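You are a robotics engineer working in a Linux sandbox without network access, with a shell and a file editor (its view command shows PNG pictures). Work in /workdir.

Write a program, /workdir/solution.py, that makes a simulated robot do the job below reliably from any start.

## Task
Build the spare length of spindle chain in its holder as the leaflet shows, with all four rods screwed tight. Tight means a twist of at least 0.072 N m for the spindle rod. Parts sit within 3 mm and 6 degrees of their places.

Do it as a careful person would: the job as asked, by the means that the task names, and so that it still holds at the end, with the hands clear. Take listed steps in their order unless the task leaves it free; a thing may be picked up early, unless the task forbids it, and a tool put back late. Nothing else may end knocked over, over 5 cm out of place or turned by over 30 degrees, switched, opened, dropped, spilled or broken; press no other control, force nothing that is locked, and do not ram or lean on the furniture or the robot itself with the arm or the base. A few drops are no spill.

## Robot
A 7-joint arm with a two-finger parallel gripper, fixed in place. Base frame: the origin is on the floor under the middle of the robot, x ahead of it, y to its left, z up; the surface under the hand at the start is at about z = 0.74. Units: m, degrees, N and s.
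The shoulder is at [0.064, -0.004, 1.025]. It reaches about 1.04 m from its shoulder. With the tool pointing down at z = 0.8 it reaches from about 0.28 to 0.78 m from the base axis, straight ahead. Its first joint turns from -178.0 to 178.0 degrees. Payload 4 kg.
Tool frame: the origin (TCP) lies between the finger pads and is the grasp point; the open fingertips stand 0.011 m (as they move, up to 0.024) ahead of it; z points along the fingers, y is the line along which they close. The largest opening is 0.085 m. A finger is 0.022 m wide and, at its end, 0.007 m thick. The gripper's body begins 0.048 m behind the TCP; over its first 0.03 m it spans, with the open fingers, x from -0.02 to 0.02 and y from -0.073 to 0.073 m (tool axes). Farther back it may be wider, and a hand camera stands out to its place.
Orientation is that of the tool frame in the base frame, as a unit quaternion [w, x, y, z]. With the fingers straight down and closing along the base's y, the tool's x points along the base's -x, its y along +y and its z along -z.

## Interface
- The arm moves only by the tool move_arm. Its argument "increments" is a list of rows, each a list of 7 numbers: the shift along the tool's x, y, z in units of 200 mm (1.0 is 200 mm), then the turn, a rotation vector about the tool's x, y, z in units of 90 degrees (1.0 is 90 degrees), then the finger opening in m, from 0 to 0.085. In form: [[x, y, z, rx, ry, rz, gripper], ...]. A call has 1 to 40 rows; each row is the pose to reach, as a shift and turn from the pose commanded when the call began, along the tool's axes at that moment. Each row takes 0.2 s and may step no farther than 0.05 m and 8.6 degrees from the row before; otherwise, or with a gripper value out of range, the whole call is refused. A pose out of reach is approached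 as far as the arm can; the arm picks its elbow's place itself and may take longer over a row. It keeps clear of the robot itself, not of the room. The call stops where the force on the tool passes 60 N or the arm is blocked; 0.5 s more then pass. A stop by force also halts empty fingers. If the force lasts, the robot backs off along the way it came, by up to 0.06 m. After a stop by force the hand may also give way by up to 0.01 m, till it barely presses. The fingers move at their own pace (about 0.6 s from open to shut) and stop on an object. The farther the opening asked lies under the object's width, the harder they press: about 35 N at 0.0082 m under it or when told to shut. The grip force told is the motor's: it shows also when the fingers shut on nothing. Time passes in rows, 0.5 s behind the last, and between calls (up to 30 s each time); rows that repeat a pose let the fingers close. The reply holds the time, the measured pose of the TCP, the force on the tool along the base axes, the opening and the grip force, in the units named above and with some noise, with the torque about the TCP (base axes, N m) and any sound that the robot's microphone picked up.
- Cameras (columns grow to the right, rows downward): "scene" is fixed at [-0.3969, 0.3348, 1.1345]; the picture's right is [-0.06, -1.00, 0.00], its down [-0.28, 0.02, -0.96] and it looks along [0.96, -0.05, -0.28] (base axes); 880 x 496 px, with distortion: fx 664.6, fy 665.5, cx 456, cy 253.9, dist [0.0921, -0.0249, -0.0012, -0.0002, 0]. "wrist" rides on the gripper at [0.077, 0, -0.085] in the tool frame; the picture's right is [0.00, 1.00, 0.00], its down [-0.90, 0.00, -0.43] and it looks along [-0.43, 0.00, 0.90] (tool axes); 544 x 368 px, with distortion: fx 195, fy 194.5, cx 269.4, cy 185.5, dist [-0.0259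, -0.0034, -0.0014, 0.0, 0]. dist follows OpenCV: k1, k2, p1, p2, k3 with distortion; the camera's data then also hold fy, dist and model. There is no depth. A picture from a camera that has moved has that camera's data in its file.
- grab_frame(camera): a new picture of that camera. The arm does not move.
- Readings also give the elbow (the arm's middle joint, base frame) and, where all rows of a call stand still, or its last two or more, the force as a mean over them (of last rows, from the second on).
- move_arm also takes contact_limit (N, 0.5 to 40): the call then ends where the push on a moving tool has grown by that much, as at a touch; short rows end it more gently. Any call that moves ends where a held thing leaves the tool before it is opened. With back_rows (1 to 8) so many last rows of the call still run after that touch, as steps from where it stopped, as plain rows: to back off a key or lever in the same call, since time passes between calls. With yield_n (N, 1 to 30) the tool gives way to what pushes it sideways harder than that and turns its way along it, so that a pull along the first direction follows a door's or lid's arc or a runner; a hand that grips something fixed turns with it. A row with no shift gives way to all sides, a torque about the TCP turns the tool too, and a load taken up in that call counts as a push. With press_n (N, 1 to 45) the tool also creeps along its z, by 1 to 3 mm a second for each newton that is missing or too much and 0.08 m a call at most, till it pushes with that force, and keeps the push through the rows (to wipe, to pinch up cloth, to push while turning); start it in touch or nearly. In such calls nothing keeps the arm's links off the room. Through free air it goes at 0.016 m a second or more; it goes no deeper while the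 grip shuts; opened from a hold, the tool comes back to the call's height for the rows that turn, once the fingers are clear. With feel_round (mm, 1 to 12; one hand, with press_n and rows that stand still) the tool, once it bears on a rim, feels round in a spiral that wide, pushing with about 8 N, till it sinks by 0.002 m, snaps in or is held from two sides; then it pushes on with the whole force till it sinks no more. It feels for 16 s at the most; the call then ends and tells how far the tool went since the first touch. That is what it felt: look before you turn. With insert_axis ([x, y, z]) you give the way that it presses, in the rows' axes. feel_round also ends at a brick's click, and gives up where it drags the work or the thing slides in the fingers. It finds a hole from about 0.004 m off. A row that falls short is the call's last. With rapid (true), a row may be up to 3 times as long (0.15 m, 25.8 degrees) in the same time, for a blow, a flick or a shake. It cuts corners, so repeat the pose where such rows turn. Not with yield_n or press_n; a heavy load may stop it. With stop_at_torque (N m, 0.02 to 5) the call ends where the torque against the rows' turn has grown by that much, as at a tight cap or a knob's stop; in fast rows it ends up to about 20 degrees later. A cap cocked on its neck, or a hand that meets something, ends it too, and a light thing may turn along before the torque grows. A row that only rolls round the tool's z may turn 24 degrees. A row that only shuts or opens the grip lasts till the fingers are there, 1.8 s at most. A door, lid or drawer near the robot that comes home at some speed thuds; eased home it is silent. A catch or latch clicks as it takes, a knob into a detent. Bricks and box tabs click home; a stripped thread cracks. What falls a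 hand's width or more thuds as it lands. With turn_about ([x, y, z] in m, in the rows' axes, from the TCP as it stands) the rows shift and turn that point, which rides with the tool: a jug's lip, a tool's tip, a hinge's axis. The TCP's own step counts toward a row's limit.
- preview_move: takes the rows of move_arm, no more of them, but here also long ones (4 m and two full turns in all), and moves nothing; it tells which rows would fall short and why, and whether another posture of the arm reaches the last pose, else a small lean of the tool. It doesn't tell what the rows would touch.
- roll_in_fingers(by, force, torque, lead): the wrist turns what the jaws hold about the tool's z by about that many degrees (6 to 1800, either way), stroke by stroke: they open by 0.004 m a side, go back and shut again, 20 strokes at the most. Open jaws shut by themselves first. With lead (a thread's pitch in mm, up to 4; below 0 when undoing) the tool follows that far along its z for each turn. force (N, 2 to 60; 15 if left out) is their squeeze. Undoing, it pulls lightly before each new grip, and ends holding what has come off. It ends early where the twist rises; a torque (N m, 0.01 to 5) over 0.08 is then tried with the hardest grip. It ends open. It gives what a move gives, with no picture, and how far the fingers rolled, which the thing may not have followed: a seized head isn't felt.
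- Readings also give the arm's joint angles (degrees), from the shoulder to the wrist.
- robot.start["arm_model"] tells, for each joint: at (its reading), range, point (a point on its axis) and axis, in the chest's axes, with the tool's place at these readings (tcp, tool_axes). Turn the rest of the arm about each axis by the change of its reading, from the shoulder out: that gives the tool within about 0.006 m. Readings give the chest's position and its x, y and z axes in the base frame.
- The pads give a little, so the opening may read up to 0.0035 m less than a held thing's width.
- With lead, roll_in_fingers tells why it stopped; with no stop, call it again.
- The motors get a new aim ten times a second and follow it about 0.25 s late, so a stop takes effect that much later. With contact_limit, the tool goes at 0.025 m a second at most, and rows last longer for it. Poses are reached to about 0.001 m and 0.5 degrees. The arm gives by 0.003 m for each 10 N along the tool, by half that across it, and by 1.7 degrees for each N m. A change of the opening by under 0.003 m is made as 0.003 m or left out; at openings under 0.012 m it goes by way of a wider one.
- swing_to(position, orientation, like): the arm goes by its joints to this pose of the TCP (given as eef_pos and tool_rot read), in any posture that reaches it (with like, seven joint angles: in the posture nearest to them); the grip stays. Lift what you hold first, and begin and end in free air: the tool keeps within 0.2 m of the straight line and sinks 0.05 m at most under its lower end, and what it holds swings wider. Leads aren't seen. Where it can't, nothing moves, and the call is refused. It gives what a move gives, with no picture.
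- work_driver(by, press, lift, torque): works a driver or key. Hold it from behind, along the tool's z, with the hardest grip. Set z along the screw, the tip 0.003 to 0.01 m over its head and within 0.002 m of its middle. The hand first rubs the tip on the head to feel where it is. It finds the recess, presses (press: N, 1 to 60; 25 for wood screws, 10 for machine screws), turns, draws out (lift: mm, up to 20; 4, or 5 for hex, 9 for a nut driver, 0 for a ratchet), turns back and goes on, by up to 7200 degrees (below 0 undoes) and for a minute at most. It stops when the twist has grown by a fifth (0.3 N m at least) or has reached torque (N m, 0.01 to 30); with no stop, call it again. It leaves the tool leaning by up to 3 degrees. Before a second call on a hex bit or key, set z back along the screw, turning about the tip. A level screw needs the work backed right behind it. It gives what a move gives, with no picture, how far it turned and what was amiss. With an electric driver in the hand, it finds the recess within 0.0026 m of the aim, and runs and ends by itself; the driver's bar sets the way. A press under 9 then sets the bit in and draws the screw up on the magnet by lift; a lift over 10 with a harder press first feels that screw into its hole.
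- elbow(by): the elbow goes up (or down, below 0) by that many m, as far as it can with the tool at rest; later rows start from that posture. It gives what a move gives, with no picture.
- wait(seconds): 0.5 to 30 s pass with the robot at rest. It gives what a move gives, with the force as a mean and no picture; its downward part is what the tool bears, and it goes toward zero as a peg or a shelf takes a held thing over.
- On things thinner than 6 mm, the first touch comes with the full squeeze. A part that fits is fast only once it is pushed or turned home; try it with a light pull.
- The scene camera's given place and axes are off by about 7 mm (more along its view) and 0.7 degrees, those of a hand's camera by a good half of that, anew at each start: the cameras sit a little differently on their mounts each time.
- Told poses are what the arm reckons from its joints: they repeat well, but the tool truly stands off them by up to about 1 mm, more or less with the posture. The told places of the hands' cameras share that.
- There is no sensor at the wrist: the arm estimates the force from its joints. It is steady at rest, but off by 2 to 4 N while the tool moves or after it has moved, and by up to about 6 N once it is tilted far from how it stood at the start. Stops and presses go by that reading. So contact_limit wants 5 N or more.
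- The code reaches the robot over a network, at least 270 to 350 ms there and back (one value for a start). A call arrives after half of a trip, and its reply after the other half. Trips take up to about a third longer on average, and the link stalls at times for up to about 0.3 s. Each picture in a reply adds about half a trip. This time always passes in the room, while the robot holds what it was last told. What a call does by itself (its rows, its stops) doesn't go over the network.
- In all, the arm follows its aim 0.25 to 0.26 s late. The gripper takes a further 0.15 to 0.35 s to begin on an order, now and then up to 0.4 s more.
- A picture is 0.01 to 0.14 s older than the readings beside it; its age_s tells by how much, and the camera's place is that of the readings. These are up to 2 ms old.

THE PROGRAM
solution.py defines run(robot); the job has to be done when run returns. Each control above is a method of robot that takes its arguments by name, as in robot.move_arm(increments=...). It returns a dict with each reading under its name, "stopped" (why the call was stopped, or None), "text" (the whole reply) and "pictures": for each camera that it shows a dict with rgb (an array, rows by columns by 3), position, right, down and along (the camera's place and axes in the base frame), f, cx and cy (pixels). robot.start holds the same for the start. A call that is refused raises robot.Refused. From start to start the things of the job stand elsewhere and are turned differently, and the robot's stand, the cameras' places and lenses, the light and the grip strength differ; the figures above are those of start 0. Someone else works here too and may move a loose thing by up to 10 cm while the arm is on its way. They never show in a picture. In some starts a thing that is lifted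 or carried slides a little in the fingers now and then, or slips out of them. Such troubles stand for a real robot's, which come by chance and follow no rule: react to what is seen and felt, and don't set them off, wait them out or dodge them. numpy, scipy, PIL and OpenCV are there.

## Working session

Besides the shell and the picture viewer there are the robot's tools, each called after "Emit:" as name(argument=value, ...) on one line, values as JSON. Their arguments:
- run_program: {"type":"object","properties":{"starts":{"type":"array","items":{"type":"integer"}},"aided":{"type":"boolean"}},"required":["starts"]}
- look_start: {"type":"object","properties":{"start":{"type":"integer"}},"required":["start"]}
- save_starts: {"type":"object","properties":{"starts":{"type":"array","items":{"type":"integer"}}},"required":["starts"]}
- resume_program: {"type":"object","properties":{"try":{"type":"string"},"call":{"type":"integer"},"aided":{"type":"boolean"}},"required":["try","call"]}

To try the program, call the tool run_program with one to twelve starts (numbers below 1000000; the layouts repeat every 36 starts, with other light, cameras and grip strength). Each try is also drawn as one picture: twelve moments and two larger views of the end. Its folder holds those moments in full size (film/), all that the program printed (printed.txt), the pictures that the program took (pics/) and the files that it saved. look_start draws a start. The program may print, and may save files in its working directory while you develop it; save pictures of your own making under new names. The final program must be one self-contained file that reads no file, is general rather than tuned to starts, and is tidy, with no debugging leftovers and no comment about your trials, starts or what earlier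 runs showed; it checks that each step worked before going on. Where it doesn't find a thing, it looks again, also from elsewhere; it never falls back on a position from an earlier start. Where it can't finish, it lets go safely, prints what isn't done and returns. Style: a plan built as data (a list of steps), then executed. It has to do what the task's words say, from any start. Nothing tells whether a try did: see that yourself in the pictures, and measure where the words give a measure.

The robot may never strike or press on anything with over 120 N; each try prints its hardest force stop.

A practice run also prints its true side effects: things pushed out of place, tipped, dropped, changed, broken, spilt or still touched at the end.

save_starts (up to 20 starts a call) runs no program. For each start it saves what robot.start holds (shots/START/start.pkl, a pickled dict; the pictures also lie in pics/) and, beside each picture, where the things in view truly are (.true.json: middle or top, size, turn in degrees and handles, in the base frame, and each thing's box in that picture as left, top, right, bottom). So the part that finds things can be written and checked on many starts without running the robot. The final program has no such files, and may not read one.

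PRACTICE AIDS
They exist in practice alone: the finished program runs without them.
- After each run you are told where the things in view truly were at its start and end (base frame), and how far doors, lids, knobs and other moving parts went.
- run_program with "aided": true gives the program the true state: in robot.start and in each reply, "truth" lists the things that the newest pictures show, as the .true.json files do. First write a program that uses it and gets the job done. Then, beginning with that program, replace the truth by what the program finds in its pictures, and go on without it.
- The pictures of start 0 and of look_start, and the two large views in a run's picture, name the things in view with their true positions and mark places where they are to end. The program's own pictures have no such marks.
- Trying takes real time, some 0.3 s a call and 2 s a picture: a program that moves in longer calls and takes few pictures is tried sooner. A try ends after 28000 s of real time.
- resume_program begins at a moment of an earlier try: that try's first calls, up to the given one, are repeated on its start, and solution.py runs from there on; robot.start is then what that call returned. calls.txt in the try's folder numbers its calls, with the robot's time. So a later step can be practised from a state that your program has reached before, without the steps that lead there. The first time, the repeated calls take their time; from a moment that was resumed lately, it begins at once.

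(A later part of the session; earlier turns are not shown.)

Emit:
run_program(starts=[741998,308544,882227,430141,945249,821698,880005,776340,632451,41405,556460,922546])

```text
start 741998: the program ran to its end; ended at 1900 s after 709 calls; force stops 0; side effects: none; picture: runs/024_start741998/film.png
truly, at the start (base frame, m): inner link middle [0.594, 0.284, 0.748], turned 133.0 degrees; pin link middle [0.312, 0.073, 0.755], turned 137.0 degrees; steel bush middle [0.614, -0.042, 0.748], turned -53.0 degrees; outer plate middle [0.522, 0.13, 0.754], turned -90.0 degrees; pin link middle [0.397, 0.231, 0.755], turned -57.0 degrees; steel bush middle [0.526, 0.196, 0.748], turned -143.0 degrees; outer plate middle [0.568, 0.13, 0.754], turned -90.0 degrees; spindle collar middle [0.675, -0.288, 0.751], turned -180.0 degrees; spindle collar middle [0.444, -0.015, 0.751], turned -128.0 degrees; spindle collar middle [0.347, -0.21, 0.751], turned -126.0 degrees; spindle collar middle [0.35, -0.37, 0.751], turned -66.0 degrees; spindle rod middle [0.555, -0.173, 0.811], turned 90.0 degrees; spindle rod middle [0.555, -0.221, 0.811], turned 90.0 degrees; spindle rod middle [0.555, -0.269, 0.811], turned 90.0 degrees; spindle rod middle [0.555, -0.317, 0.811], turned 90.0 degrees; leaflet middle [0.769, 0.061, 0.873], turned -83.0 degrees
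truly, at the end (base frame, m): inner link middle [0.485, -0.03, 0.763], turned 91.0 degrees; pin link middle [0.485, 0.005, 0.767], turned 90.0 degrees; steel bush middle [0.484, 0.023, 0.763], turned 36.0 degrees; outer plate middle [0.485, 0.005, 0.773], turned -90.0 degrees; pin link middle [0.485, -0.066, 0.767], turned -91.0 degrees; steel bush middle [0.485, -0.083, 0.763], turned 94.0 degrees; outer plate middle [0.485, -0.065, 0.773], turned -91.0 degrees; spindle collar middle [0.485, -0.048, 0.886], turned 118.0 degrees; spindle collar middle [0.485, 0.023, 0.886], turned -36.0 degrees; spindle collar middle [0.485, -0.013, 0.886], turned 173.0 degrees; spindle collar middle [0.485, -0.083, 0.886], turned -112.0 degrees; spindle rod middle [0.485, 0.023, 0.841], turned 99.0 degrees; spindle rod middle [0.485, -0.012, 0.841], turned 102.0 degrees; spindle rod middle [0.486, -0.048, 0.841], turned 98.0 degrees; spindle rod middle [0.485, -0.083, 0.841], turned 22.0 degrees; leaflet middle [0.769, 0.061, 0.873], turned -83.0 degrees
truly, parts that move: brown mailer left inner wall turns from 90 (shut) to 0 (open) degrees: 0 at the start, 0 to 0 on the way, 0 at the end
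spindle rod at +52.5 mm: the rod is not between the fingers
spindle rod at +52.5 mm: the spindle rod is no longer where it was
spindle rod at +52.5 mm: the spindle rod has been moved to open mat and has to be found again
The chain is built and its rods are tight.

start 308544: the program ran to its end; ended at 1483 s after 478 calls; force stops 0; side effects: none; picture: runs/024_start308544/film.png
truly, at the start (base frame, m): inner link middle [0.361, 0.413, 0.748], turned 137.0 degrees; pin link middle [0.358, 0.307, 0.755], turned -159.0 degrees; steel bush middle [0.192, 0.323, 0.748], turned 28.0 degrees; outer plate middle [0.35, 0.534, 0.754], turned -50.0 degrees; pin link middle [0.165, 0.434, 0.755], turned 142.0 degrees; steel bush middle [0.133, 0.48, 0.748], turned -118.0 degrees; outer plate middle [0.38, 0.564, 0.754], turned -45.0 degrees; spindle collar middle [0.333, 0.349, 0.751], turned -68.0 degrees; spindle collar middle [0.417, 0.291, 0.751], turned 178.0 degrees; spindle collar middle [0.243, 0.441, 0.751], turned 62.0 degrees; spindle collar middle [0.301, 0.277, 0.751], turned -88.0 degrees; spindle rod middle [0.585, 0.341, 0.811], turned 135.0 degrees; spindle rod middle [0.619, 0.307, 0.811], turned 135.0 degrees; spindle rod middle [0.653, 0.273, 0.811], turned 135.0 degrees; spindle rod middle [0.687, 0.239, 0.811], turned 135.0 degrees
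truly, at the end (base frame, m): inner link middle [0.435, 0.392, 0.763], turned 136.0 degrees; pin link middle [0.41, 0.417, 0.767], turned 135.0 degrees; steel bush middle [0.472, 0.355, 0.763], turned -77.0 degrees; outer plate middle [0.41, 0.416, 0.773], turned -45.0 degrees; pin link middle [0.46, 0.368, 0.767], turned 134.0 degrees; steel bush middle [0.397, 0.429, 0.763], turned -72.0 degrees; outer plate middle [0.459, 0.368, 0.773], turned -46.0 degrees; spindle collar middle [0.422, 0.404, 0.886], turned -23.0 degrees; spindle collar middle [0.397, 0.429, 0.886], turned -47.0 degrees; spindle collar middle [0.472, 0.356, 0.886], turned -42.0 degrees; spindle collar middle [0.447, 0.381, 0.886], turned -178.0 degrees; spindle rod middle [0.397, 0.429, 0.841], turned 142.0 degrees; spindle rod middle [0.422, 0.404, 0.841], turned 146.0 degrees; spindle rod middle [0.447, 0.381, 0.841], turned 145.0 degrees; spindle rod middle [0.472, 0.355, 0.841], turned 153.0 degrees; leaflet middle [0.675, 0.521, 0.873], turned -59.0 degrees
The chain is built and its rods are tight.

start 882227: the program ran to its end; ended at 1490 s after 467 calls; force stops 0; side effects: none; picture: runs/024_start882227/film.png
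truly, at the start (base frame, m): inner link middle [0.451, 0.237, 0.748], turned -63.0 degrees; pin link middle [0.365, 0.651, 0.755], turned 87.0 degrees; steel bush middle [0.295, 0.379, 0.748], turned 124.0 degrees; outer plate middle [0.348, 0.461, 0.754], turned -45.0 degrees; pin link middle [0.28, 0.433, 0.755], turned 58.0 degrees; steel bush middle [0.299, 0.185, 0.748], turned 153.0 degrees; outer plate middle [0.38, 0.488, 0.754], turned -43.0 degrees; spindle collar middle [0.315, 0.318, 0.751], turned 122.0 degrees; spindle collar middle [0.568, 0.002, 0.751], turned 69.0 degrees; spindle collar middle [0.598, 0.332, 0.751], turned 102.0 degrees; spindle collar middle [0.745, 0.262, 0.751], turned -55.0 degrees; spindle rod middle [0.585, 0.27, 0.811], turned 135.0 degrees; spindle rod middle [0.619, 0.236, 0.811], turned 135.0 degrees; spindle rod middle [0.653, 0.202, 0.811], turned 135.0 degrees; spindle rod middle [0.687, 0.168, 0.811], turned 135.0 degrees; leaflet middle [0.638, 0.508, 0.873], turned -40.0 degrees
truly, at the end (base frame, m): inner link middle [0.435, 0.322, 0.763], turned -44.0 degrees; steel bush middle [0.398, 0.359, 0.763], turned -158.0 degrees; outer plate middle [0.411, 0.346, 0.773], turned -46.0 degrees; pin link middle [0.41, 0.346, 0.767], turned -46.0 degrees; steel bush middle [0.471, 0.284, 0.763], turned 68.0 degrees; outer plate middle [0.459, 0.297, 0.773], turned -46.0 degrees; spindle collar middle [0.398, 0.358, 0.886], turned -179.0 degrees; spindle collar middle [0.448, 0.31, 0.886], turned 23.0 degrees; spindle collar middle [0.423, 0.334, 0.886], turned 25.0 degrees; spindle collar middle [0.472, 0.284, 0.886], turned -114.0 degrees; spindle rod middle [0.398, 0.359, 0.841], turned 142.0 degrees; spindle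 rod middle [0.422, 0.333, 0.841], turned 148.0 degrees; spindle rod middle [0.448, 0.31, 0.841], turned 145.0 degrees; spindle rod middle [0.472, 0.284, 0.841], turned 162.0 degrees; leaflet middle [0.638, 0.508, 0.873], turned -40.0 degrees; sample cover middle [0.767, 0.06, 0.755], turned 45.0 degrees
truly, parts that move: brown mailer left inner wall turns from 90 (shut) to 0 (open) degrees: 0 at the start, 0 to 0 on the way, 0 at the end
The chain is built and its rods are tight.

start 430141: the program ran to its end; ended at 1674 s after 567 calls; force stops 0; side effects: none; picture: runs/024_start430141/film.png
truly, at the start (base frame, m): inner link middle [0.382, 0.306, 0.748], turned 41.0 degrees; pin link middle [0.523, 0.4, 0.755], turned -122.0 degrees; steel bush middle [0.595, 0.223, 0.748], turned 4.0 degrees; outer plate middle [0.423, 0.462, 0.754], turned -45.0 degrees; pin link middle [0.476, 0.215, 0.755], turned 35.0 degrees; steel bush middle [0.504, 0.266, 0.748], turned 173.0 degrees; outer plate middle [0.445, 0.487, 0.754], turned -50.0 degrees; spindle collar middle [0.541, 0.224, 0.751], turned -16.0 degrees; spindle collar middle [0.618, 0.1, 0.751], turned 176.0 degrees; spindle collar middle [0.351, 0.36, 0.751], turned 7.0 degrees; spindle collar middle [0.543, -0.025, 0.751], turned -116.0 degrees; spindle rod middle [0.656, 0.27, 0.811], turned 135.0 degrees; spindle rod middle [0.69, 0.236, 0.811], turned 135.0 degrees; spindle rod middle [0.724, 0.202, 0.811], turned 135.0 degrees; spindle rod middle [0.758, 0.168, 0.811], turned 135.0 degrees; sample cover middle [0.838, 0.06, 0.755], turned 45.0 degrees
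truly, at the end (base frame, m): inner link middle [0.506, 0.322, 0.763], turned -45.0 degrees; pin link middle [0.53, 0.297, 0.767], turned -44.0 degrees; steel bush middle [0.469, 0.359, 0.763], turned -22.0 degrees; outer plate middle [0.481, 0.347, 0.773], turned -43.0 degrees; pin link middle [0.481, 0.347, 0.767], turned 136.0 degrees; steel bush middle [0.543, 0.285, 0.763], turned 83.0 degrees; outer plate middle [0.53, 0.297, 0.773], turned -44.0 degrees; spindle collar middle [0.493, 0.334, 0.886], turned -69.0 degrees; spindle collar middle [0.518, 0.309, 0.886], turned 113.0 degrees; spindle collar middle [0.468, 0.359, 0.886], turned -83.0 degrees; spindle collar middle [0.543, 0.284, 0.886], turned -54.0 degrees; spindle rod middle [0.468, 0.359, 0.841], turned 145.0 degrees; spindle rod middle [0.493, 0.335, 0.841], turned 144.0 degrees; spindle rod middle [0.518, 0.31, 0.841], turned 166.0 degrees; spindle rod middle [0.543, 0.285, 0.841], turned 149.0 degrees; leaflet middle [0.662, 0.56, 0.873], turned -53.0 degrees
truly, parts that move: brown mailer left inner wall turns from 90 (shut) to 0 (open) degrees: 0 at the start, 0 to 0 on the way, 0 at the end
spindle rod at -17.5 mm: the part slipped out of the fingers
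spindle collar at -17.5 mm: the fingers missed the spindle collar
spindle collar at +52.5 mm: the part slipped out of the fingers
The chain is built and its rods are tight.

start 945249: the program ran to its end; ended at 1471 s after 452 calls; force stops 0; side effects: none; picture: runs/024_start945249/film.png
truly, at the start (base frame, m): inner link middle [0.245, 0.321, 0.748], turned 118.0 degrees; pin link middle [0.506, 0.225, 0.755], turned 150.0 degrees; steel bush middle [0.576, 0.398, 0.748], turned -100.0 degrees; outer plate middle [0.454, 0.426, 0.754], turned -45.0 degrees; pin link middle [0.346, 0.511, 0.755], turned -61.0 degrees; steel bush middle [0.293, 0.351, 0.748], turned -90.0 degrees; outer plate middle [0.486, 0.458, 0.754], turned -45.0 degrees; spindle collar middle [0.628, 0.262, 0.751], turned 179.0 degrees; spindle collar middle [0.401, 0.385, 0.751], turned -140.0 degrees; spindle collar middle [0.633, 0.02, 0.751], turned -140.0 degrees; spindle collar middle [0.665, 0.173, 0.751], turned 49.0 degrees; spindle rod middle [0.692, 0.235, 0.811], turned 135.0 degrees; spindle rod middle [0.725, 0.201, 0.811], turned 135.0 degrees; spindle rod middle [0.759, 0.167, 0.811], turned 135.0 degrees; spindle rod middle [0.793, 0.133, 0.811], turned 135.0 degrees; good cover middle [0.177, 0.785, 0.863], turned -72.0 degrees
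truly, at the end (base frame, m): inner link middle [0.541, 0.286, 0.763], turned 136.0 degrees; steel bush middle [0.504, 0.323, 0.763], turned 161.0 degrees; outer plate middle [0.516, 0.31, 0.773], turned -46.0 degrees; pin link middle [0.566, 0.261, 0.767], turned -46.0 degrees; steel bush middle [0.578, 0.249, 0.763], turned 154.0 degrees; outer plate middle [0.566, 0.261, 0.773], turned -46.0 degrees; spindle collar middle [0.504, 0.324, 0.886], turned 109.0 degrees; spindle collar middle [0.554, 0.274, 0.886], turned 129.0 degrees; spindle collar middle [0.579, 0.249, 0.886], turned 175.0 degrees; spindle collar middle [0.529, 0.299, 0.886], turned -13.0 degrees; spindle rod middle [0.504, 0.323, 0.841], turned 158.0 degrees; spindle rod middle [0.528, 0.298, 0.841], turned 168.0 degrees; spindle rod middle [0.554, 0.274, 0.841], turned 162.0 degrees; spindle rod middle [0.578, 0.249, 0.841], turned 166.0 degrees; leaflet middle [0.79, 0.429, 0.873], turned -47.0 degrees
The chain is built and its rods are tight.

start 821698: the program ran to its end; ended at 1473 s after 481 calls; force stops 0; side effects: none; picture: runs/024_start821698/film.png
truly, at the start (base frame, m): inner link middle [0.371, 0.653, 0.748], turned 132.0 degrees; pin link middle [0.29, 0.498, 0.755], turned 119.0 degrees; steel bush middle [0.328, 0.423, 0.748], turned -35.0 degrees; outer plate middle [0.313, 0.567, 0.754], turned -45.0 degrees; pin link middle [0.328, 0.334, 0.755], turned 112.0 degrees; steel bush middle [0.21, 0.66, 0.748], turned 94.0 degrees; outer plate middle [0.338, 0.593, 0.754], turned -39.0 degrees; spindle collar middle [0.423, 0.567, 0.751], turned -123.0 degrees; spindle collar middle [0.272, 0.397, 0.751], turned 122.0 degrees; spindle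 collar middle [0.547, 0.213, 0.751], turned -49.0 degrees; spindle collar middle [0.571, 0.119, 0.751], turned 46.0 degrees; spindle rod middle [0.55, 0.376, 0.811], turned 135.0 degrees; spindle rod middle [0.584, 0.342, 0.811], turned 135.0 degrees; spindle rod middle [0.618, 0.308, 0.811], turned 135.0 degrees; spindle rod middle [0.652, 0.274, 0.811], turned 135.0 degrees; sample cover middle [0.732, 0.166, 0.755], turned 45.0 degrees
truly, at the end (base frame, m): inner link middle [0.399, 0.428, 0.763], turned 136.0 degrees; pin link middle [0.424, 0.403, 0.767], turned 134.0 degrees; steel bush middle [0.362, 0.465, 0.763], turned 58.0 degrees; outer plate middle [0.374, 0.452, 0.773], turned -45.0 degrees; pin link middle [0.374, 0.452, 0.767], turned 135.0 degrees; steel bush middle [0.436, 0.391, 0.763], turned 95.0 degrees; outer plate middle [0.424, 0.403, 0.773], turned -46.0 degrees; spindle collar middle [0.386, 0.44, 0.886], turned -66.0 degrees; spindle collar middle [0.361, 0.465, 0.886], turned -161.0 degrees; spindle collar middle [0.411, 0.416, 0.886], turned 57.0 degrees; spindle collar middle [0.436, 0.391, 0.886], turned 165.0 degrees; spindle rod middle [0.362, 0.465, 0.841], turned 134.0 degrees; spindle rod middle [0.387, 0.44, 0.841], turned 143.0 degrees; spindle rod middle [0.412, 0.416, 0.841], turned 141.0 degrees; spindle rod middle [0.436, 0.39, 0.841], turned 146.0 degrees; leaflet middle [0.534, 0.68, 0.873], turned -49.0 degrees
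truly, parts that move: brown mailer left inner wall turns from 90 (shut) to 0 (open) degrees: 0 at the start, 0 to 0 on the way, 0 at the end
The chain is built and its rods are tight.

start 880005: the program ran to its end; ended at 1525 s after 500 calls; force stops 0; side effects: none; picture: runs/024_start880005/film.png
truly, at the start (base frame, m): inner link middle [0.64, -0.052, 0.748], turned -133.0 degrees; pin link middle [0.382, 0.175, 0.755], turned 130.0 degrees; steel bush middle [0.333, -0.056, 0.748], turned 86.0 degrees; outer plate middle [0.522, 0.08, 0.754], turned -90.0 degrees; pin link middle [0.625, 0.149, 0.755], turned -71.0 degrees; steel bush middle [0.471, 0.189, 0.748], turned -94.0 degrees; outer plate middle [0.568, 0.08, 0.754], turned -90.0 degrees; spindle collar middle [0.37, -0.138, 0.751], turned -162.0 degrees; spindle collar middle [0.445, -0.143, 0.751], turned 113.0 degrees; spindle collar middle [0.459, -0.306, 0.751], turned -40.0 degrees; spindle collar middle [0.464, -0.24, 0.751], turned -170.0 degrees; spindle rod middle [0.555, -0.223, 0.811], turned 90.0 degrees; spindle rod middle [0.555, -0.271, 0.811], turned 90.0 degrees; spindle rod middle [0.555, -0.319, 0.811], turned 90.0 degrees; spindle rod middle [0.555, -0.367, 0.811], turned 90.0 degrees; sample cover middle [0.535, -0.5, 0.755], turned 0.0 degrees
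truly, at the end (base frame, m): inner link middle [0.485, -0.079, 0.763], turned 91.0 degrees; pin link middle [0.485, -0.115, 0.767], turned 89.0 degrees; steel bush middle [0.485, -0.027, 0.763], turned 12.0 degrees; outer plate middle [0.485, -0.044, 0.773], turned -90.0 degrees; pin link middle [0.485, -0.044, 0.767], turned -90.0 degrees; steel bush middle [0.485, -0.133, 0.763], turned 147.0 degrees; outer plate middle [0.485, -0.115, 0.773], turned -90.0 degrees; spindle collar middle [0.485, -0.061, 0.886], turned 139.0 degrees; spindle collar middle [0.485, -0.026, 0.886], turned 22.0 degrees; spindle collar middle [0.485, -0.132, 0.886], turned -102.0 degrees; spindle collar middle [0.486, -0.097, 0.886], turned 130.0 degrees; spindle rod middle [0.485, -0.027, 0.841], turned 99.0 degrees; spindle rod middle [0.485, -0.132, 0.841], turned 132.0 degrees; spindle rod middle [0.485, -0.062, 0.841], turned 133.0 degrees; spindle rod middle [0.485, -0.097, 0.841], turned 117.0 degrees; leaflet middle [0.793, -0.16, 0.873], turned -92.0 degrees
spindle rod at -17.5 mm: the arm did not get where it was sent
The chain is built and its rods are tight.

start 776340: the program ran to its end; ended at 1448 s after 450 calls; force stops 0; side effects: none; picture: runs/024_start776340/film.png
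truly, at the start (base frame, m): inner link middle [0.363, 0.163, 0.748], turned -109.0 degrees; pin link middle [0.527, 0.381, 0.755], turned -20.0 degrees; steel bush middle [0.401, 0.241, 0.748], turned 59.0 degrees; outer plate middle [0.391, 0.437, 0.754], turned -39.0 degrees; pin link middle [0.267, 0.265, 0.755], turned 146.0 degrees; steel bush middle [0.295, 0.503, 0.748], turned 70.0 degrees; outer plate middle [0.416, 0.458, 0.754], turned -45.0 degrees; spindle collar middle [0.292, 0.309, 0.751], turned 141.0 degrees; spindle collar middle [0.565, 0.087, 0.751], turned 139.0 degrees; spindle collar middle [0.472, 0.053, 0.751], turned 48.0 degrees; spindle collar middle [0.561, 0.286, 0.751], turned -3.0 degrees; spindle rod middle [0.621, 0.235, 0.811], turned 135.0 degrees; spindle rod middle [0.655, 0.201, 0.811], turned 135.0 degrees; spindle rod middle [0.689, 0.167, 0.811], turned 135.0 degrees; spindle rod middle [0.723, 0.133, 0.811], turned 135.0 degrees; leaflet middle [0.707, 0.46, 0.873], turned -42.0 degrees
truly, at the end (base frame, m): inner link middle [0.47, 0.286, 0.763], turned 136.0 degrees; pin link middle [0.445, 0.311, 0.767], turned -45.0 degrees; steel bush middle [0.433, 0.323, 0.763], turned -24.0 degrees; outer plate middle [0.445, 0.31, 0.773], turned -45.0 degrees; pin link middle [0.495, 0.262, 0.767], turned 134.0 degrees; steel bush middle [0.508, 0.249, 0.763], turned -56.0 degrees; outer plate middle [0.495, 0.262, 0.773], turned -46.0 degrees; spindle collar middle [0.458, 0.298, 0.886], turned 35.0 degrees; spindle collar middle [0.483, 0.275, 0.886], turned 78.0 degrees; spindle collar middle [0.508, 0.249, 0.886], turned 3.0 degrees; spindle collar middle [0.433, 0.323, 0.886], turned -76.0 degrees; spindle rod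 middle [0.433, 0.323, 0.841], turned 143.0 degrees; spindle rod middle [0.458, 0.298, 0.841], turned 143.0 degrees; spindle rod middle [0.483, 0.274, 0.841], turned 174.0 degrees; spindle rod middle [0.507, 0.249, 0.841], turned 160.0 degrees; leaflet middle [0.707, 0.46, 0.873], turned -42.0 degrees
The chain is built and its rods are tight.

start 632451: the program ran to its end; ended at 1553 s after 499 calls; force stops 0; side effects: none; picture: runs/024_start632451/film.png
truly, at the start (base frame, m): inner link middle [0.367, 0.327, 0.748], turned 166.0 degrees; pin link middle [0.281, 0.441, 0.755], turned -171.0 degrees; steel bush middle [0.434, 0.567, 0.748], turned 122.0 degrees; outer plate middle [0.419, 0.461, 0.754], turned -45.0 degrees; pin link middle [0.345, 0.517, 0.755], turned -127.0 degrees; steel bush middle [0.434, 0.4, 0.748], turned 147.0 degrees; outer plate middle [0.447, 0.493, 0.754], turned -44.0 degrees; spindle collar middle [0.614, 0.369, 0.751], turned 109.0 degrees; spindle collar middle [0.554, 0.175, 0.751], turned 39.0 degrees; spindle collar middle [0.698, 0.112, 0.751], turned 12.0 degrees; spindle collar middle [0.559, 0.35, 0.751], turned -107.0 degrees; spindle rod middle [0.656, 0.27, 0.811], turned 135.0 degrees; spindle rod middle [0.69, 0.236, 0.811], turned 135.0 degrees; spindle rod middle [0.724, 0.202, 0.811], turned 135.0 degrees; spindle rod middle [0.758, 0.168, 0.811], turned 135.0 degrees
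truly, at the end (base frame, m): inner link middle [0.506, 0.321, 0.763], turned 136.0 degrees; pin link middle [0.481, 0.346, 0.767], turned 135.0 degrees; steel bush middle [0.469, 0.358, 0.763], turned 26.0 degrees; outer plate middle [0.48, 0.346, 0.773], turned -45.0 degrees; pin link middle [0.531, 0.297, 0.767], turned 134.0 degrees; steel bush middle [0.543, 0.284, 0.763], turned 42.0 degrees; outer plate middle [0.53, 0.297, 0.773], turned -46.0 degrees; spindle collar middle [0.468, 0.359, 0.886], turned 66.0 degrees; spindle collar middle [0.519, 0.31, 0.886], turned -22.0 degrees; spindle collar middle [0.543, 0.284, 0.886], turned -47.0 degrees; spindle collar middle [0.493, 0.334, 0.886], turned 158.0 degrees; spindle rod middle [0.468, 0.358, 0.841], turned 143.0 degrees; spindle rod middle [0.493, 0.333, 0.841], turned 146.0 degrees; spindle rod middle [0.518, 0.309, 0.841], turned 162.0 degrees; spindle rod middle [0.543, 0.284, 0.841], turned 158.0 degrees; leaflet middle [0.733, 0.457, 0.873], turned -45.0 degrees
steel bush at +52.5 mm: the steel bush is no longer where it was
The chain is built and its rods are tight.

start 41405: the program ran to its end; ended at 1505 s after 438 calls; force stops 0; side effects: none; picture: runs/024_start41405/film.png
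truly, at the start (base frame, m): inner link middle [0.191, 0.343, 0.748], turned 167.0 degrees; pin link middle [0.242, 0.535, 0.755], turned -48.0 degrees; steel bush middle [0.455, 0.407, 0.748], turned 76.0 degrees; outer plate middle [0.319, 0.501, 0.754], turned -47.0 degrees; pin link middle [0.303, 0.324, 0.755], turned -79.0 degrees; steel bush middle [0.088, 0.477, 0.748], turned -32.0 degrees; outer plate middle [0.345, 0.529, 0.754], turned -45.0 degrees; spindle collar middle [0.382, 0.296, 0.751], turned 16.0 degrees; spindle collar middle [0.397, 0.172, 0.751], turned 14.0 degrees; spindle collar middle [0.556, 0.146, 0.751], turned 167.0 degrees; spindle collar middle [0.48, 0.115, 0.751], turned -80.0 degrees; spindle rod middle [0.55, 0.305, 0.811], turned 135.0 degrees; spindle rod middle [0.584, 0.272, 0.811], turned 135.0 degrees; spindle rod middle [0.618, 0.238, 0.811], turned 135.0 degrees; spindle rod middle [0.652, 0.204, 0.811], turned 135.0 degrees; sample cover middle [0.732, 0.095, 0.755], turned 45.0 degrees
truly, at the end (base frame, m): inner link middle [0.4, 0.357, 0.763], turned -44.0 degrees; steel bush middle [0.362, 0.395, 0.763], turned 157.0 degrees; outer plate middle [0.375, 0.381, 0.773], turned -46.0 degrees; steel bush middle [0.436, 0.32, 0.763], turned 148.0 degrees; outer plate middle [0.424, 0.333, 0.773], turned -45.0 degrees; spindle collar middle [0.437, 0.32, 0.886], turned 75.0 degrees; spindle collar middle [0.362, 0.395, 0.886], turned 116.0 degrees; spindle collar middle [0.412, 0.345, 0.886], turned 110.0 degrees; spindle collar middle [0.387, 0.37, 0.886], turned 34.0 degrees; spindle rod middle [0.363, 0.395, 0.841], turned 140.0 degrees; spindle rod middle [0.387, 0.369, 0.841], turned 145.0 degrees; spindle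 rod middle [0.412, 0.345, 0.841], turned 143.0 degrees; spindle rod middle [0.436, 0.32, 0.841], turned 163.0 degrees; leaflet middle [0.541, 0.59, 0.873], turned -56.0 degrees
The chain is built and its rods are tight.

start 556460: the program ran to its end; ended at 1486 s after 477 calls; force stops 0; side effects: none; picture: runs/024_start556460/film.png
truly, at the start (base frame, m): inner link middle [0.3, -0.463, 0.748], turned -35.0 degrees; pin link middle [0.108, -0.322, 0.755], turned 51.0 degrees; steel bush middle [0.143, -0.274, 0.748], turned 148.0 degrees; outer plate middle [0.39, -0.348, 0.754], turned -135.0 degrees; pin link middle [0.245, -0.32, 0.755], turned 29.0 degrees; steel bush middle [0.307, -0.525, 0.748], turned -161.0 degrees; outer plate middle [0.423, -0.38, 0.754], turned -135.0 degrees; spindle collar middle [-0.016, -0.489, 0.751], turned 19.0 degrees; spindle collar middle [0.098, -0.445, 0.751], turned 66.0 degrees; spindle collar middle [0.18, -0.343, 0.751], turned -91.0 degrees; spindle collar middle [0.04, -0.386, 0.751], turned -104.0 degrees; spindle rod middle [0.199, -0.585, 0.811], turned 45.0 degrees; spindle rod middle [0.165, -0.619, 0.811], turned 45.0 degrees; spindle rod middle [0.132, -0.653, 0.811], turned 45.0 degrees; spindle rod middle [0.098, -0.687, 0.811], turned 45.0 degrees; leaflet middle [0.405, -0.68, 0.873], turned -139.0 degrees
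truly, at the end (base frame, m): inner link middle [0.251, -0.435, 0.763], turned -134.0 degrees; pin link middle [0.226, -0.46, 0.767], turned 44.0 degrees; steel bush middle [0.213, -0.472, 0.763], turned 66.0 degrees; outer plate middle [0.275, -0.41, 0.773], turned -135.0 degrees; pin link middle [0.275, -0.41, 0.767], turned 45.0 degrees; steel bush middle [0.288, -0.398, 0.763], turned 110.0 degrees; outer plate middle [0.226, -0.46, 0.773], turned -135.0 degrees; spindle collar middle [0.214, -0.472, 0.886], turned -11.0 degrees; spindle collar middle [0.263, -0.423, 0.886], turned 23.0 degrees; spindle collar middle [0.288, -0.397, 0.886], turned -157.0 degrees; spindle collar middle [0.239, -0.448, 0.886], turned -153.0 degrees; spindle rod middle [0.288, -0.398, 0.841], turned 70.0 degrees; spindle rod middle [0.213, -0.472, 0.841], turned 71.0 degrees; spindle rod middle [0.263, -0.422, 0.841], turned 84.0 degrees; spindle rod middle [0.239, -0.448, 0.841], turned 82.0 degrees; leaflet middle [0.405, -0.68, 0.873], turned -139.0 degrees
spindle rod at +52.5 mm: the spindle rod is no longer where it was
The chain is built and its rods are tight.

start 922546: the program ran to its end; ended at 1523 s after 497 calls; force stops 0; side effects: none; picture: runs/024_start922546/film.png
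truly, at the start (base frame, m): inner link middle [0.204, 0.434, 0.748], turned 160.0 degrees; pin link middle [0.48, 0.104, 0.755], turned 58.0 degrees; steel bush middle [0.529, 0.314, 0.748], turned -39.0 degrees; outer plate middle [0.391, 0.437, 0.754], turned -43.0 degrees; pin link middle [0.348, 0.17, 0.755], turned -99.0 degrees; steel bush middle [0.352, 0.482, 0.748], turned 109.0 degrees; outer plate middle [0.416, 0.458, 0.754], turned -45.0 degrees; spindle collar middle [0.562, 0.414, 0.751], turned 69.0 degrees; spindle collar middle [0.379, 0.085, 0.751], turned 100.0 degrees; spindle collar middle [0.412, 0.163, 0.751], turned 49.0 degrees; spindle collar middle [0.678, 0.294, 0.751], turned -105.0 degrees; spindle rod middle [0.621, 0.235, 0.811], turned 135.0 degrees; spindle rod middle [0.655, 0.201, 0.811], turned 135.0 degrees; spindle rod middle [0.689, 0.167, 0.811], turned 135.0 degrees; spindle rod middle [0.723, 0.133, 0.811], turned 135.0 degrees; leaflet middle [0.73, 0.452, 0.873], turned -44.0 degrees
truly, at the end (base frame, m): inner link middle [0.47, 0.287, 0.763], turned -44.0 degrees; steel bush middle [0.433, 0.323, 0.763], turned -120.0 degrees; outer plate middle [0.445, 0.311, 0.773], turned -44.0 degrees; pin link middle [0.445, 0.311, 0.767], turned -45.0 degrees; steel bush middle [0.507, 0.25, 0.763], turned -26.0 degrees; outer plate middle [0.494, 0.262, 0.773], turned -46.0 degrees; spindle collar middle [0.457, 0.299, 0.886], turned 23.0 degrees; spindle collar middle [0.507, 0.249, 0.886], turned 1.0 degrees; spindle collar middle [0.433, 0.324, 0.886], turned -24.0 degrees; spindle collar middle [0.483, 0.275, 0.886], turned -152.0 degrees; spindle rod middle [0.432, 0.324, 0.841], turned 143.0 degrees; spindle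 rod middle [0.457, 0.299, 0.841], turned 148.0 degrees; spindle rod middle [0.483, 0.275, 0.841], turned 174.0 degrees; spindle rod middle [0.507, 0.249, 0.841], turned 161.0 degrees; leaflet middle [0.73, 0.452, 0.873], turned -44.0 degrees
spindle collar at +52.5 mm: the spindle collar is no longer where it was
The chain is built and its rods are tight.
```

```bash
cd /workdir; cat dev/stats.py | head -30; python3 dev/stats.py 024_; f(){ sed 's/np.float64//g' runs/$1/log.txt | cut -c1-190 | awk "/STEP $2/{s=1} /STEP $3/{s=0} s"; }; f 024_start741998 "spindle rod at .52.5" "spindle collar" | awk '/at \+52.5/{s=1} s' | head -60
```

```text
import sys,glob,re,collections
import numpy as np
st=collections.defaultdict(list)
for r in sorted(sum((glob.glob(f'/workdir/runs/{a}*') for a in sys.argv[1:]),[])):
    try: L=open(r+'/log.txt').read().split('\n')
    except FileNotFoundError: L=open(r+'/printed.txt').read().split('\n')
    kind=None; n=0; name=r.split('/')[-1]
    for l in L:
        w=l.split()
        if 'STEP' in l: kind=' '.join(w[2:4]); n=0
        elif len(w)>1 and w[1]=='probe': n+=1
        elif len(w)>1 and w[1] in('look','load','press','tip'):
            m=re.search(r'\[(.*?)\|(.*?)\] ?([\d.]*)',l); p=np.array(m[1].split(),float); a=np.array(m[2].split(),float); q=float(m[3] or 1)
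            if w[1]=='press': st[kind+' probes'].append(n); st[kind+' press'].append(-p[2]); continue
            if np.abs(p).max()>1.9 or np.abs(a).max()>(2.9 if w[1]=='look' else 1.9) or q<0.42: print(name,kind,l[:75])
        elif 'left the tool' in l or 'sound' in l: print(name,kind,l[:200])
for k,v in st.items(): print(k,v if 'probes' in k else (min(v),np.median(v),max(v)))
024_start430141 spindle rod   ! 245 move_arm stopped in row 2: the held thing left the tool; the commanded pose is now the measured one [] [19.0, 58.9, -5.5, 34.5, 4.7, 87.0, 7.9]
024_start430141 spindle collar   ! 498 move_arm stopped in row 10: the held thing left the tool; the commanded pose is now the measured one [] [10.3, 30.6, -5.8, 82.7, 3.0, 67.1, -14.8]
024_start556460 spindle rod    337 look [2.9 -2.4 0.0|0.0 0.0 0.0] 0.09544 6 0 12 6
024_start632451 pin link    67 load [0.4 0.1 0.0|-0.0 0.0 2.0] 0.5148
024_start632451 pin link    70 load [0.9 0.3 0.2|0.3 0.5 -2.3] 0.941
024_start632451 steel bush    153 look [4.3 -6.5 0.0|0.0 0.0 0.0] 0.3224 13 0 8 88
024_start741998 outer plate    183 load [-0.7 0.0 0.3|-0.0 2.0 -0.1] 0.9349
024_start741998 spindle rod    362 tip [1.2 0.2 2.5|0.0 0.4 -0.1]
024_start741998 spindle rod    451 look [-0.0 -0.0 0.0|0.0 0.0 0.0] 0.02337 6 10 1 4
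024_start741998 spindle rod    514 look [-0.2 -0.8 -2.1|0.0 -0.1 0.0] 0.5983 9.837 20 7 4
024_start741998 spindle rod    560 look [0.0 -0.1 -2.9|-0.0 -0.1 0.0] 0.5998 10 40 11 -54
024_start922546 outer plate    182 load [-1.2 0.1 -0.0|-0.3 1.0 6.0] 0.9265
024_start922546 spindle collar    455 look [-2.1 -3.4 0.0|0.0 0.0 0.0] 0.0656 20 0 12 30
pin link probes [1, 1, 1, 1, 1, 1, 1, 1, 1, 1, 1, 1, 1, 1, 1, 1, 1, 1, 1, 1, 1, 1, 1, 1]
pin link press (np.float64(-1.1), np.float64(-0.55), np.float64(0.2))
inner link probes [1, 1, 1, 1, 6, 1, 1, 2, 2, 1, 1, 1]
inner link press (np.float64(-1.5), np.float64(-0.8), np.float64(-0.3))
steel bush probes [1, 1, 1, 1, 1, 1, 1, 1, 1, 1, 1, 1, 1, 1, 1, 1, 2, 1, 1, 1, 6, 1, 1, 1]
steel bush press (np.float64(-1.5), np.float64(-0.8500000000000001), np.float64(-0.0))
outer plate probes [1, 1, 1, 1, 1, 1, 1, 1, 1, 1, 1, 1, 1, 1, 5, 1, 1, 1, 1, 1, 6, 1, 1, 1]
outer plate press (np.float64(-1.5), np.float64(-0.8500000000000001), np.float64(-0.2))
spindle rod probes [1, 1, 1, 1, 1, 1, 1, 1, 1, 4, 1, 1, 1, 3, 3, 1, 1, 1, 1, 1, 1, 3, 1, 0, 0, 0, 3, 1, 1, 1, 1, 3, 1, 1, 1, 1, 3, 1, 1, 3, 1, 1, 3, 1, 1, 1, 1, 1, 1, 1, 1]
spindle rod press (np.float64(-7.1), np.float64(-0.9), np.float64(0.0))
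spindle collar probes [6, 1, 1, 1, 1, 1, 1, 1, 1, 1, 1, 0, 1, 1, 1, 1, 1, 1, 1, 1, 1, 1, 1, 1, 1, 1, 1, 1, 1, 1, 1, 1, 1, 1, 1, 1, 1, 1, 1, 1, 1, 1, 1, 1, 1, 1, 1, 1, 1]
spindle collar press (np.float64(-7.0), np.float64(-0.8), np.float64(0.2))
 346 STEP spindle rod at +52.5 mm
   348 look [-0.8 0.2 0.0|0.0 0.0 0.0] 0.9608 6 0 12 3
   353 reach False [-0.3 -0.1 0.8|-0.1 -0.3 -0.2] 0
   354 grip 0.0067 35.9
   357 load [0.1 0.4 0.0|0.1 -0.5 0.0] 0.7686
   357 holder [0.3 0.7 0.0|0.0 0.0 -0.2] 0.9015
   362 tip [1.2 0.2 2.5|0.0 0.4 -0.1]
   363 load [-0.0 0.2 -0.0|0.2 0.7 -0.0] 0.7479
   364 holder [0.4 1.0 0.0|0.0 0.0 -0.0] 0.9549
   368 probe 0 0 True [0.8 -0.1 -0.4|0.1 -0.2 0.1]
   374 probe 1.56 0 True [0.5 1.8 -0.5|0.6 0.0 0.0]
   380 probe 0.78 1.351 True [1.8 0.8 -2.3|-0.6 0.1 0.0]
   385 probe -0.78 1.351 True [1.6 -1.0 -2.3|-0.1 -0.1 0.1]
   389 probe -1.56 1.91e-16 True [-0.6 -1.6 -2.7|0.2 -0.1 0.0]
   393 probe -0.78 -1.351 True [-1.8 -0.4 -2.6|0.2 0.0 0.0]
   398 probe 0.78 -1.351 True [-1.8 1.0 -2.5|0.2 0.2 0.0]
   403 probe 3 0 True [0.2 3.6 -2.7|-0.0 -0.3 0.0]
   407 probe 2.598 1.5 True [2.1 2.6 -2.3|-0.3 0.2 0.0]
   411 probe 1.5 2.598 True [2.7 1.5 -2.3|0.1 0.1 0.1]
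   414 probe 1.837e-16 3 True [2.6 0.0 -1.2|0.1 0.0 -0.5]
   419 probe -1.5 2.598 False [2.9 -1.9 5.7|0.1 -0.1 0.0]
   426 roll [ 0.4851 -0.0832  0.9075] 13.8 ['fingers rolled: 0.0', 'stopped: the jaws are shut, and hold nothing']
spindle rod at +52.5 mm: the rod is not between the fingers
 426 STEP spindle rod at +52.5 mm
   443 stock False [([0.467, -0.031, 0.746], 0.4, 0, 0)]
   448 press [0.3 -0.1 6.8|0.1 -0.1 -0.0] False 0
   451 look [-0.0 -0.0 0.0|0.0 0.0 0.0] 0.02337 6 10 1 4
spindle rod at +52.5 mm: the spindle rod is no longer where it was
 451 STEP spindle rod at +52.5 mm
   498 stock True [([0.534, -0.066, 0.741], 0.29, 1, 0)]
   505 press [0.1 0.3 6.9|0.2 -0.0 0.2] False 0
   512 located [ 0.523 -0.066  0.747] [ 0.519 -0.063  0.768] 0.6542 69 True
   512 stock [([0.528, -0.064, 0.743], 0.65, 1, 1)]
   514 look [-0.2 -0.8 -2.1|0.0 -0.1 0.0] 0.5983 9.837 20 7 4
   518 reach False [2.5 0.0 8.0|0.1 0.1 -0.1] 0.157
   520 grip 0.0109 35.5
   523 put [ 0.37402813 -0.0270714   0.77534137] [0.1 -0.4 2.6|-0.2 0.0 0.1] 20 -55
spindle rod at +52.5 mm: the spindle rod has been moved to open mat and has to be found again
 526 STEP spindle rod at +52.5 mm
   544 stock True [([0.373, -0.023, 0.741], 0.76, 1, 0)]
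   551 press [0.1 -0.5 7.1|0.1 0.2 0.1] False 0
   558 located [ 0.367 -0.013  0.747] [ 0.367 -0.014  0.747] 0.7282 88 False
   558 stock [([0.373, -0.024, 0.741], 0.73, 1, 0)]
   560 look [0.0 -0.1 -2.9|-0.0 -0.1 0.0] 0.5998 10 40 11 -54
   562 reach True [1.6 -0.1 1.1|-0.1 0.0 -0.1] 0.1334
   564 grip 0.0109 36
   567 put [ 0.45314967 -0.21263193  0.83444558] [-1.8 -0.2 0.9|0.1 -0.0 0.3] 52 74
   572 look [0.3 0.4 0.0|0.0 0.0 0.0] 0.9804 6 0 12 -4
   575 reach False [0.2 0.0 0.3|-0.2 0.3 -0.1] 0
   576 grip 0.0067 35.8
   579 load [0.2 0.4 -0.0|0.2 -0.7 0.0] 0.8319
   579 holder [0.2 0.6 0.0|0.0 0.0 -0.2] 0.9776
   584 tip [0.5 -0.4 -0.0|0.1 -0.2 0.0]
   585 load [0.1 0.1 0.0|0.0 -0.1 0.0] 0.8
   586 holder [0.4 0.5 0.0|0.0 0.0 -0.2] 0.9701
   591 probe 0 0 True [0.2 -0.2 0.6|-0.1 0.3 -0.0]
   597 probe 1.56 0 True [0.4 1.8 -0.1|0.1 -0.4 -0.0]
   603 probe 0.78 1.351 True [1.3 0.3 2.2|0.1 0.4 -0.0]
   607 roll [ 0.4839 -0.0829  0.9051] -175.2 ['fingers rolled: 950.0']
   608 roll [ 0.4848 -0.0832  0.9021] -175.4 ['fingers rolled: 900.0']
```

```bash
cd /workdir; grep -B8 -A12 "fingers missed" runs/024_start430141/log.txt | cut -c1-190; echo; grep -B8 -A10 "did not get" runs/024_start880005/log.txt | cut -c1-230; echo; grep -h "  !" runs/024*/log.txt | cut -c1-230; grep -h -B1 "no longer" runs/024*/log.txt | cut -c1-120
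```

```text
   402 load [0.0 -0.0 -0.0|-0.1 1.2 -0.0] 0.851
   402 holder [0.0 0.3 0.0|0.0 0.0 0.0] 0.9865
   407 probe 0 0 False [0.4 0.1 32.7|0.1 -0.0 0.1]
   415 press [-0.3 0.1 1.3|0.2 -0.1 0.1] True 0.0119
 416 STEP spindle collar at -17.5 mm
   418 look [0.1 0.5 0.0|0.0 0.0 0.0] 0.7319 20 10 9 -130
   423 reach False [-0.0 0.5 -0.0|-0.1 0.3 -0.1] 0.6045
   424 grip 0.0081 0.1
spindle collar at -17.5 mm: the fingers missed the spindle collar
 425 STEP spindle collar at -17.5 mm
   444 stock False [([0.617, 0.1, 0.74], 0.87, 0, 0), ([0.595, 0.183, 0.74], 0.85, 0, 0), ([0.543, -0.025, 0.74], 0.52, 0, 0)]
   446 look [0.5 -0.4 0.0|0.0 0.0 0.0] 0.8043 20 0 12 -4
   451 reach False [0.0 0.3 0.4|0.0 -0.2 -0.1] 0.6139
   452 grip 0.0189 38
   453 load [0.1 0.1 0.0|-0.0 -0.0 0.0] 0.9107
   456 load [-0.0 -0.1 0.1|-0.2 1.1 -0.0] 0.8717
   456 holder [0.3 0.4 0.0|0.0 0.0 0.0] 1
   458 probe 0 0 False [0.7 0.1 33.2|0.1 0.1 -0.2]
   466 press [0.6 -0.6 1.4|0.1 -0.1 0.2] True 0.0119
 467 STEP spindle collar at +17.5 mm
   469 look [0.7 -0.5 0.0|0.0 0.0 0.0] 0.8246 20 0 12 5

   231 probe 0 0 True [1.2 0.0 2.1|0.1 -0.0 0.0]
   235 roll [ 0.4845 -0.0249  0.9051] -155.1 ['fingers rolled: 940.0']
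   236 roll [ 0.4866 -0.0245  0.9024] -155.3 ['fingers rolled: 900.0']
   237 roll [ 0.4848 -0.0252  0.9015] -64.4 ['fingers rolled: 296.0', 'stopped: the twist at the wrist rose to the torque asked for']
   243 roll [ 0.4846 -0.0271  0.8931] 36.4 ['fingers rolled: 2.0', 'stopped: the twist at the wrist rose to the torque asked for']
   250 press [1.0 -0.4 1.2|0.1 0.1 0.2] True 0
 251 STEP spindle rod at -17.5 mm
  ! 252 move_arm None ['out of reach, approached as far as the arm can: row 7 (row 7: joint 1 at its end (1 is at the shoulder); short by 0.025 m and 2.0 degrees)'] [-175.4, -62.5, -88.3, 70.4, -64.1, 100.4, 55.0]
spindle rod at -17.5 mm: the arm did not get where it was sent
 252 STEP spindle rod at -17.5 mm
  ! 253 move_arm None ['out of reach, approached as far as the arm can: row 2 (row 2: joint 1 at its end (1 is at the shoulder); short by 0.023 m and 0.0 degrees)'] [-175.3, -62.7, -83.9, 68.7, -65.9, 104.3, 55.5]
  ! 254 move_arm None ['out of reach, approached as far as the arm can: row 1 (row 1: joint 1 at its end (1 is at the shoulder); short by 0.02 m and 1.0 degrees)'] [-175.2, -55.8, -93.0, 67.1, -57.0, 99.4, 51.3]
  ! 256 swing_to None [] [-35.4, 0.1, -8.8, 89.8, 0.1, 89.8, 0.2]
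   272 stock False [([0.556, -0.27, 0.745], 0.93, 0, 0), ([0.556, -0.366, 0.745], 0.89, 0, 0), ([0.556, -0.318, 0.745], 0.87, 0, 0)]
   274 look [0.3 -1.0 0.0|0.0 0.0 0.0] 0.9118 6 0 12 -12
   279 reach False [-0.3 -0.2 0.7|0.0 0.0 -0.1] 0
   280 grip 0.0068 34.4
   283 load [0.3 -0.1 0.0|0.1 -0.9 0.0] 0.8333
   283 holder [-0.2 0.1 0.0|0.0 0.0 0.1] 1

  ! 4 swing_to None [] [-31.7, 1.0, -35.0, 89.2, 0.7, 89.9, -0.3]
  ! 245 move_arm stopped in row 2: the held thing left the tool; the commanded pose is now the measured one [] [19.0, 58.9, -5.5, 34.5, 4.7, 87.0, 7.9]
  ! 498 move_arm stopped in row 10: the held thing left the tool; the commanded pose is now the measured one [] [10.3, 30.6, -5.8, 82.7, 3.0, 67.1, -14.8]
  ! 4 swing_to None [] [-27.1, 1.1, -35.8, 89.1, 0.6, 90.0, 0.1]
  ! 157 swing_to None [] [23.2, 0.9, -24.5, 89.1, 0.5, 90.2, -0.2]
  ! 4 swing_to None [] [-27.8, 1.1, -32.7, 89.1, 0.5, 90.0, -0.1]
  ! 252 move_arm None ['out of reach, approached as far as the arm can: row 7 (row 7: joint 1 at its end (1 is at the shoulder); short by 0.025 m and 2.0 degrees)'] [-175.4, -62.5, -88.3, 70.4, -64.1, 100.4, 55.0]
  ! 253 move_arm None ['out of reach, approached as far as the arm can: row 2 (row 2: joint 1 at its end (1 is at the shoulder); short by 0.023 m and 0.0 degrees)'] [-175.3, -62.7, -83.9, 68.7, -65.9, 104.3, 55.5]
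  ! 254 move_arm None ['out of reach, approached as far as the arm can: row 1 (row 1: joint 1 at its end (1 is at the shoulder); short by 0.02 m and 1.0 degrees)'] [-175.2, -55.8, -93.0, 67.1, -57.0, 99.4, 51.3]
  ! 256 swing_to None [] [-35.4, 0.1, -8.8, 89.8, 0.1, 89.8, 0.2]
   337 look [2.9 -2.4 0.0|0.0 0.0 0.0] 0.09544 6 0 12 6
spindle rod at +52.5 mm: the spindle rod is no longer where it was
--
   153 look [4.3 -6.5 0.0|0.0 0.0 0.0] 0.3224 13 0 8 88
steel bush at +52.5 mm: the steel bush is no longer where it was
--
   451 look [-0.0 -0.0 0.0|0.0 0.0 0.0] 0.02337 6 10 1 4
spindle rod at +52.5 mm: the spindle rod is no longer where it was
--
   455 look [-2.1 -3.4 0.0|0.0 0.0 0.0] 0.0656 20 0 12 30
spindle collar at +52.5 mm: the spindle collar is no longer where it was
```

```bash
cd /workdir; ls; ls src exp dev backup; wc -l src/*.py solution.py; cat build.sh; cat /tmp/ed.py
```

```text
backup
build.sh
dev
exp
pics
runs
shots
solution.py
src
start0
tools_layout.py
backup:
src_v2
src_v3
src_v4
src_v5

dev:
base.py
cal0.py
cal1.py
cal2.py
f7.pkl
f8.pkl
hand.py
load.py
pics
runs
shots
show.py
stats.py
t_bench.py
t_cal.py
t_conf.py
t_drop.py
t_edge.py
t_find.py
t_find2.py
t_ghost.py
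t_grasp.py
t_grasp2.py
t_hold.py
t_j.py
t_moved.py
t_plate.py
t_rep.py
t_rod.py
t_stock.py
t_tip.py
t_tmp.py
t_tmp2.py
t_wall.py
t_way.py
v0.py
view.py

exp:
capture.py
collect.py
drops.py
log.py

src:
a_geometry.py
b_arm.py
c_camera.py
d_finder.py
e_bench.py
f_grasp.py
g_eyes.py
h_hands.py
i_job.py
   310 src/a_geometry.py
   150 src/b_arm.py
   258 src/c_camera.py
   251 src/d_finder.py
   171 src/e_bench.py
   128 src/f_grasp.py
    64 src/g_eyes.py
   137 src/h_hands.py
   295 src/i_job.py
  1810 solution.py
  3574 total
#!/bin/bash
# build.sh [extra files...]  -> solution.py ; without extras the dev lines (note(...), '# dev') are stripped
cd /workdir
if [ $# -eq 0 ]; then cat src/[a-z]_*.py | grep -vE '^\s*note\(|# dev$' > solution.py; else cat src/[a-z]_*.py "$@" > solution.py; fi
python3 -c "import ast;ast.parse(open('solution.py').read())"
def sub(path, old, new):
    path='/workdir/'+path; s=open(path).read(); assert s.count(old)==1,(path,old,s.count(old)); open(path,'w').write(s.replace(old,new))
def between(path, a, b, new):
    path='/workdir/'+path; s=open(path).read(); i=s.index(a); j=s.index(b,i) if b else len(s); open(path,'w').write(s[:i]+new+s[j:])
```

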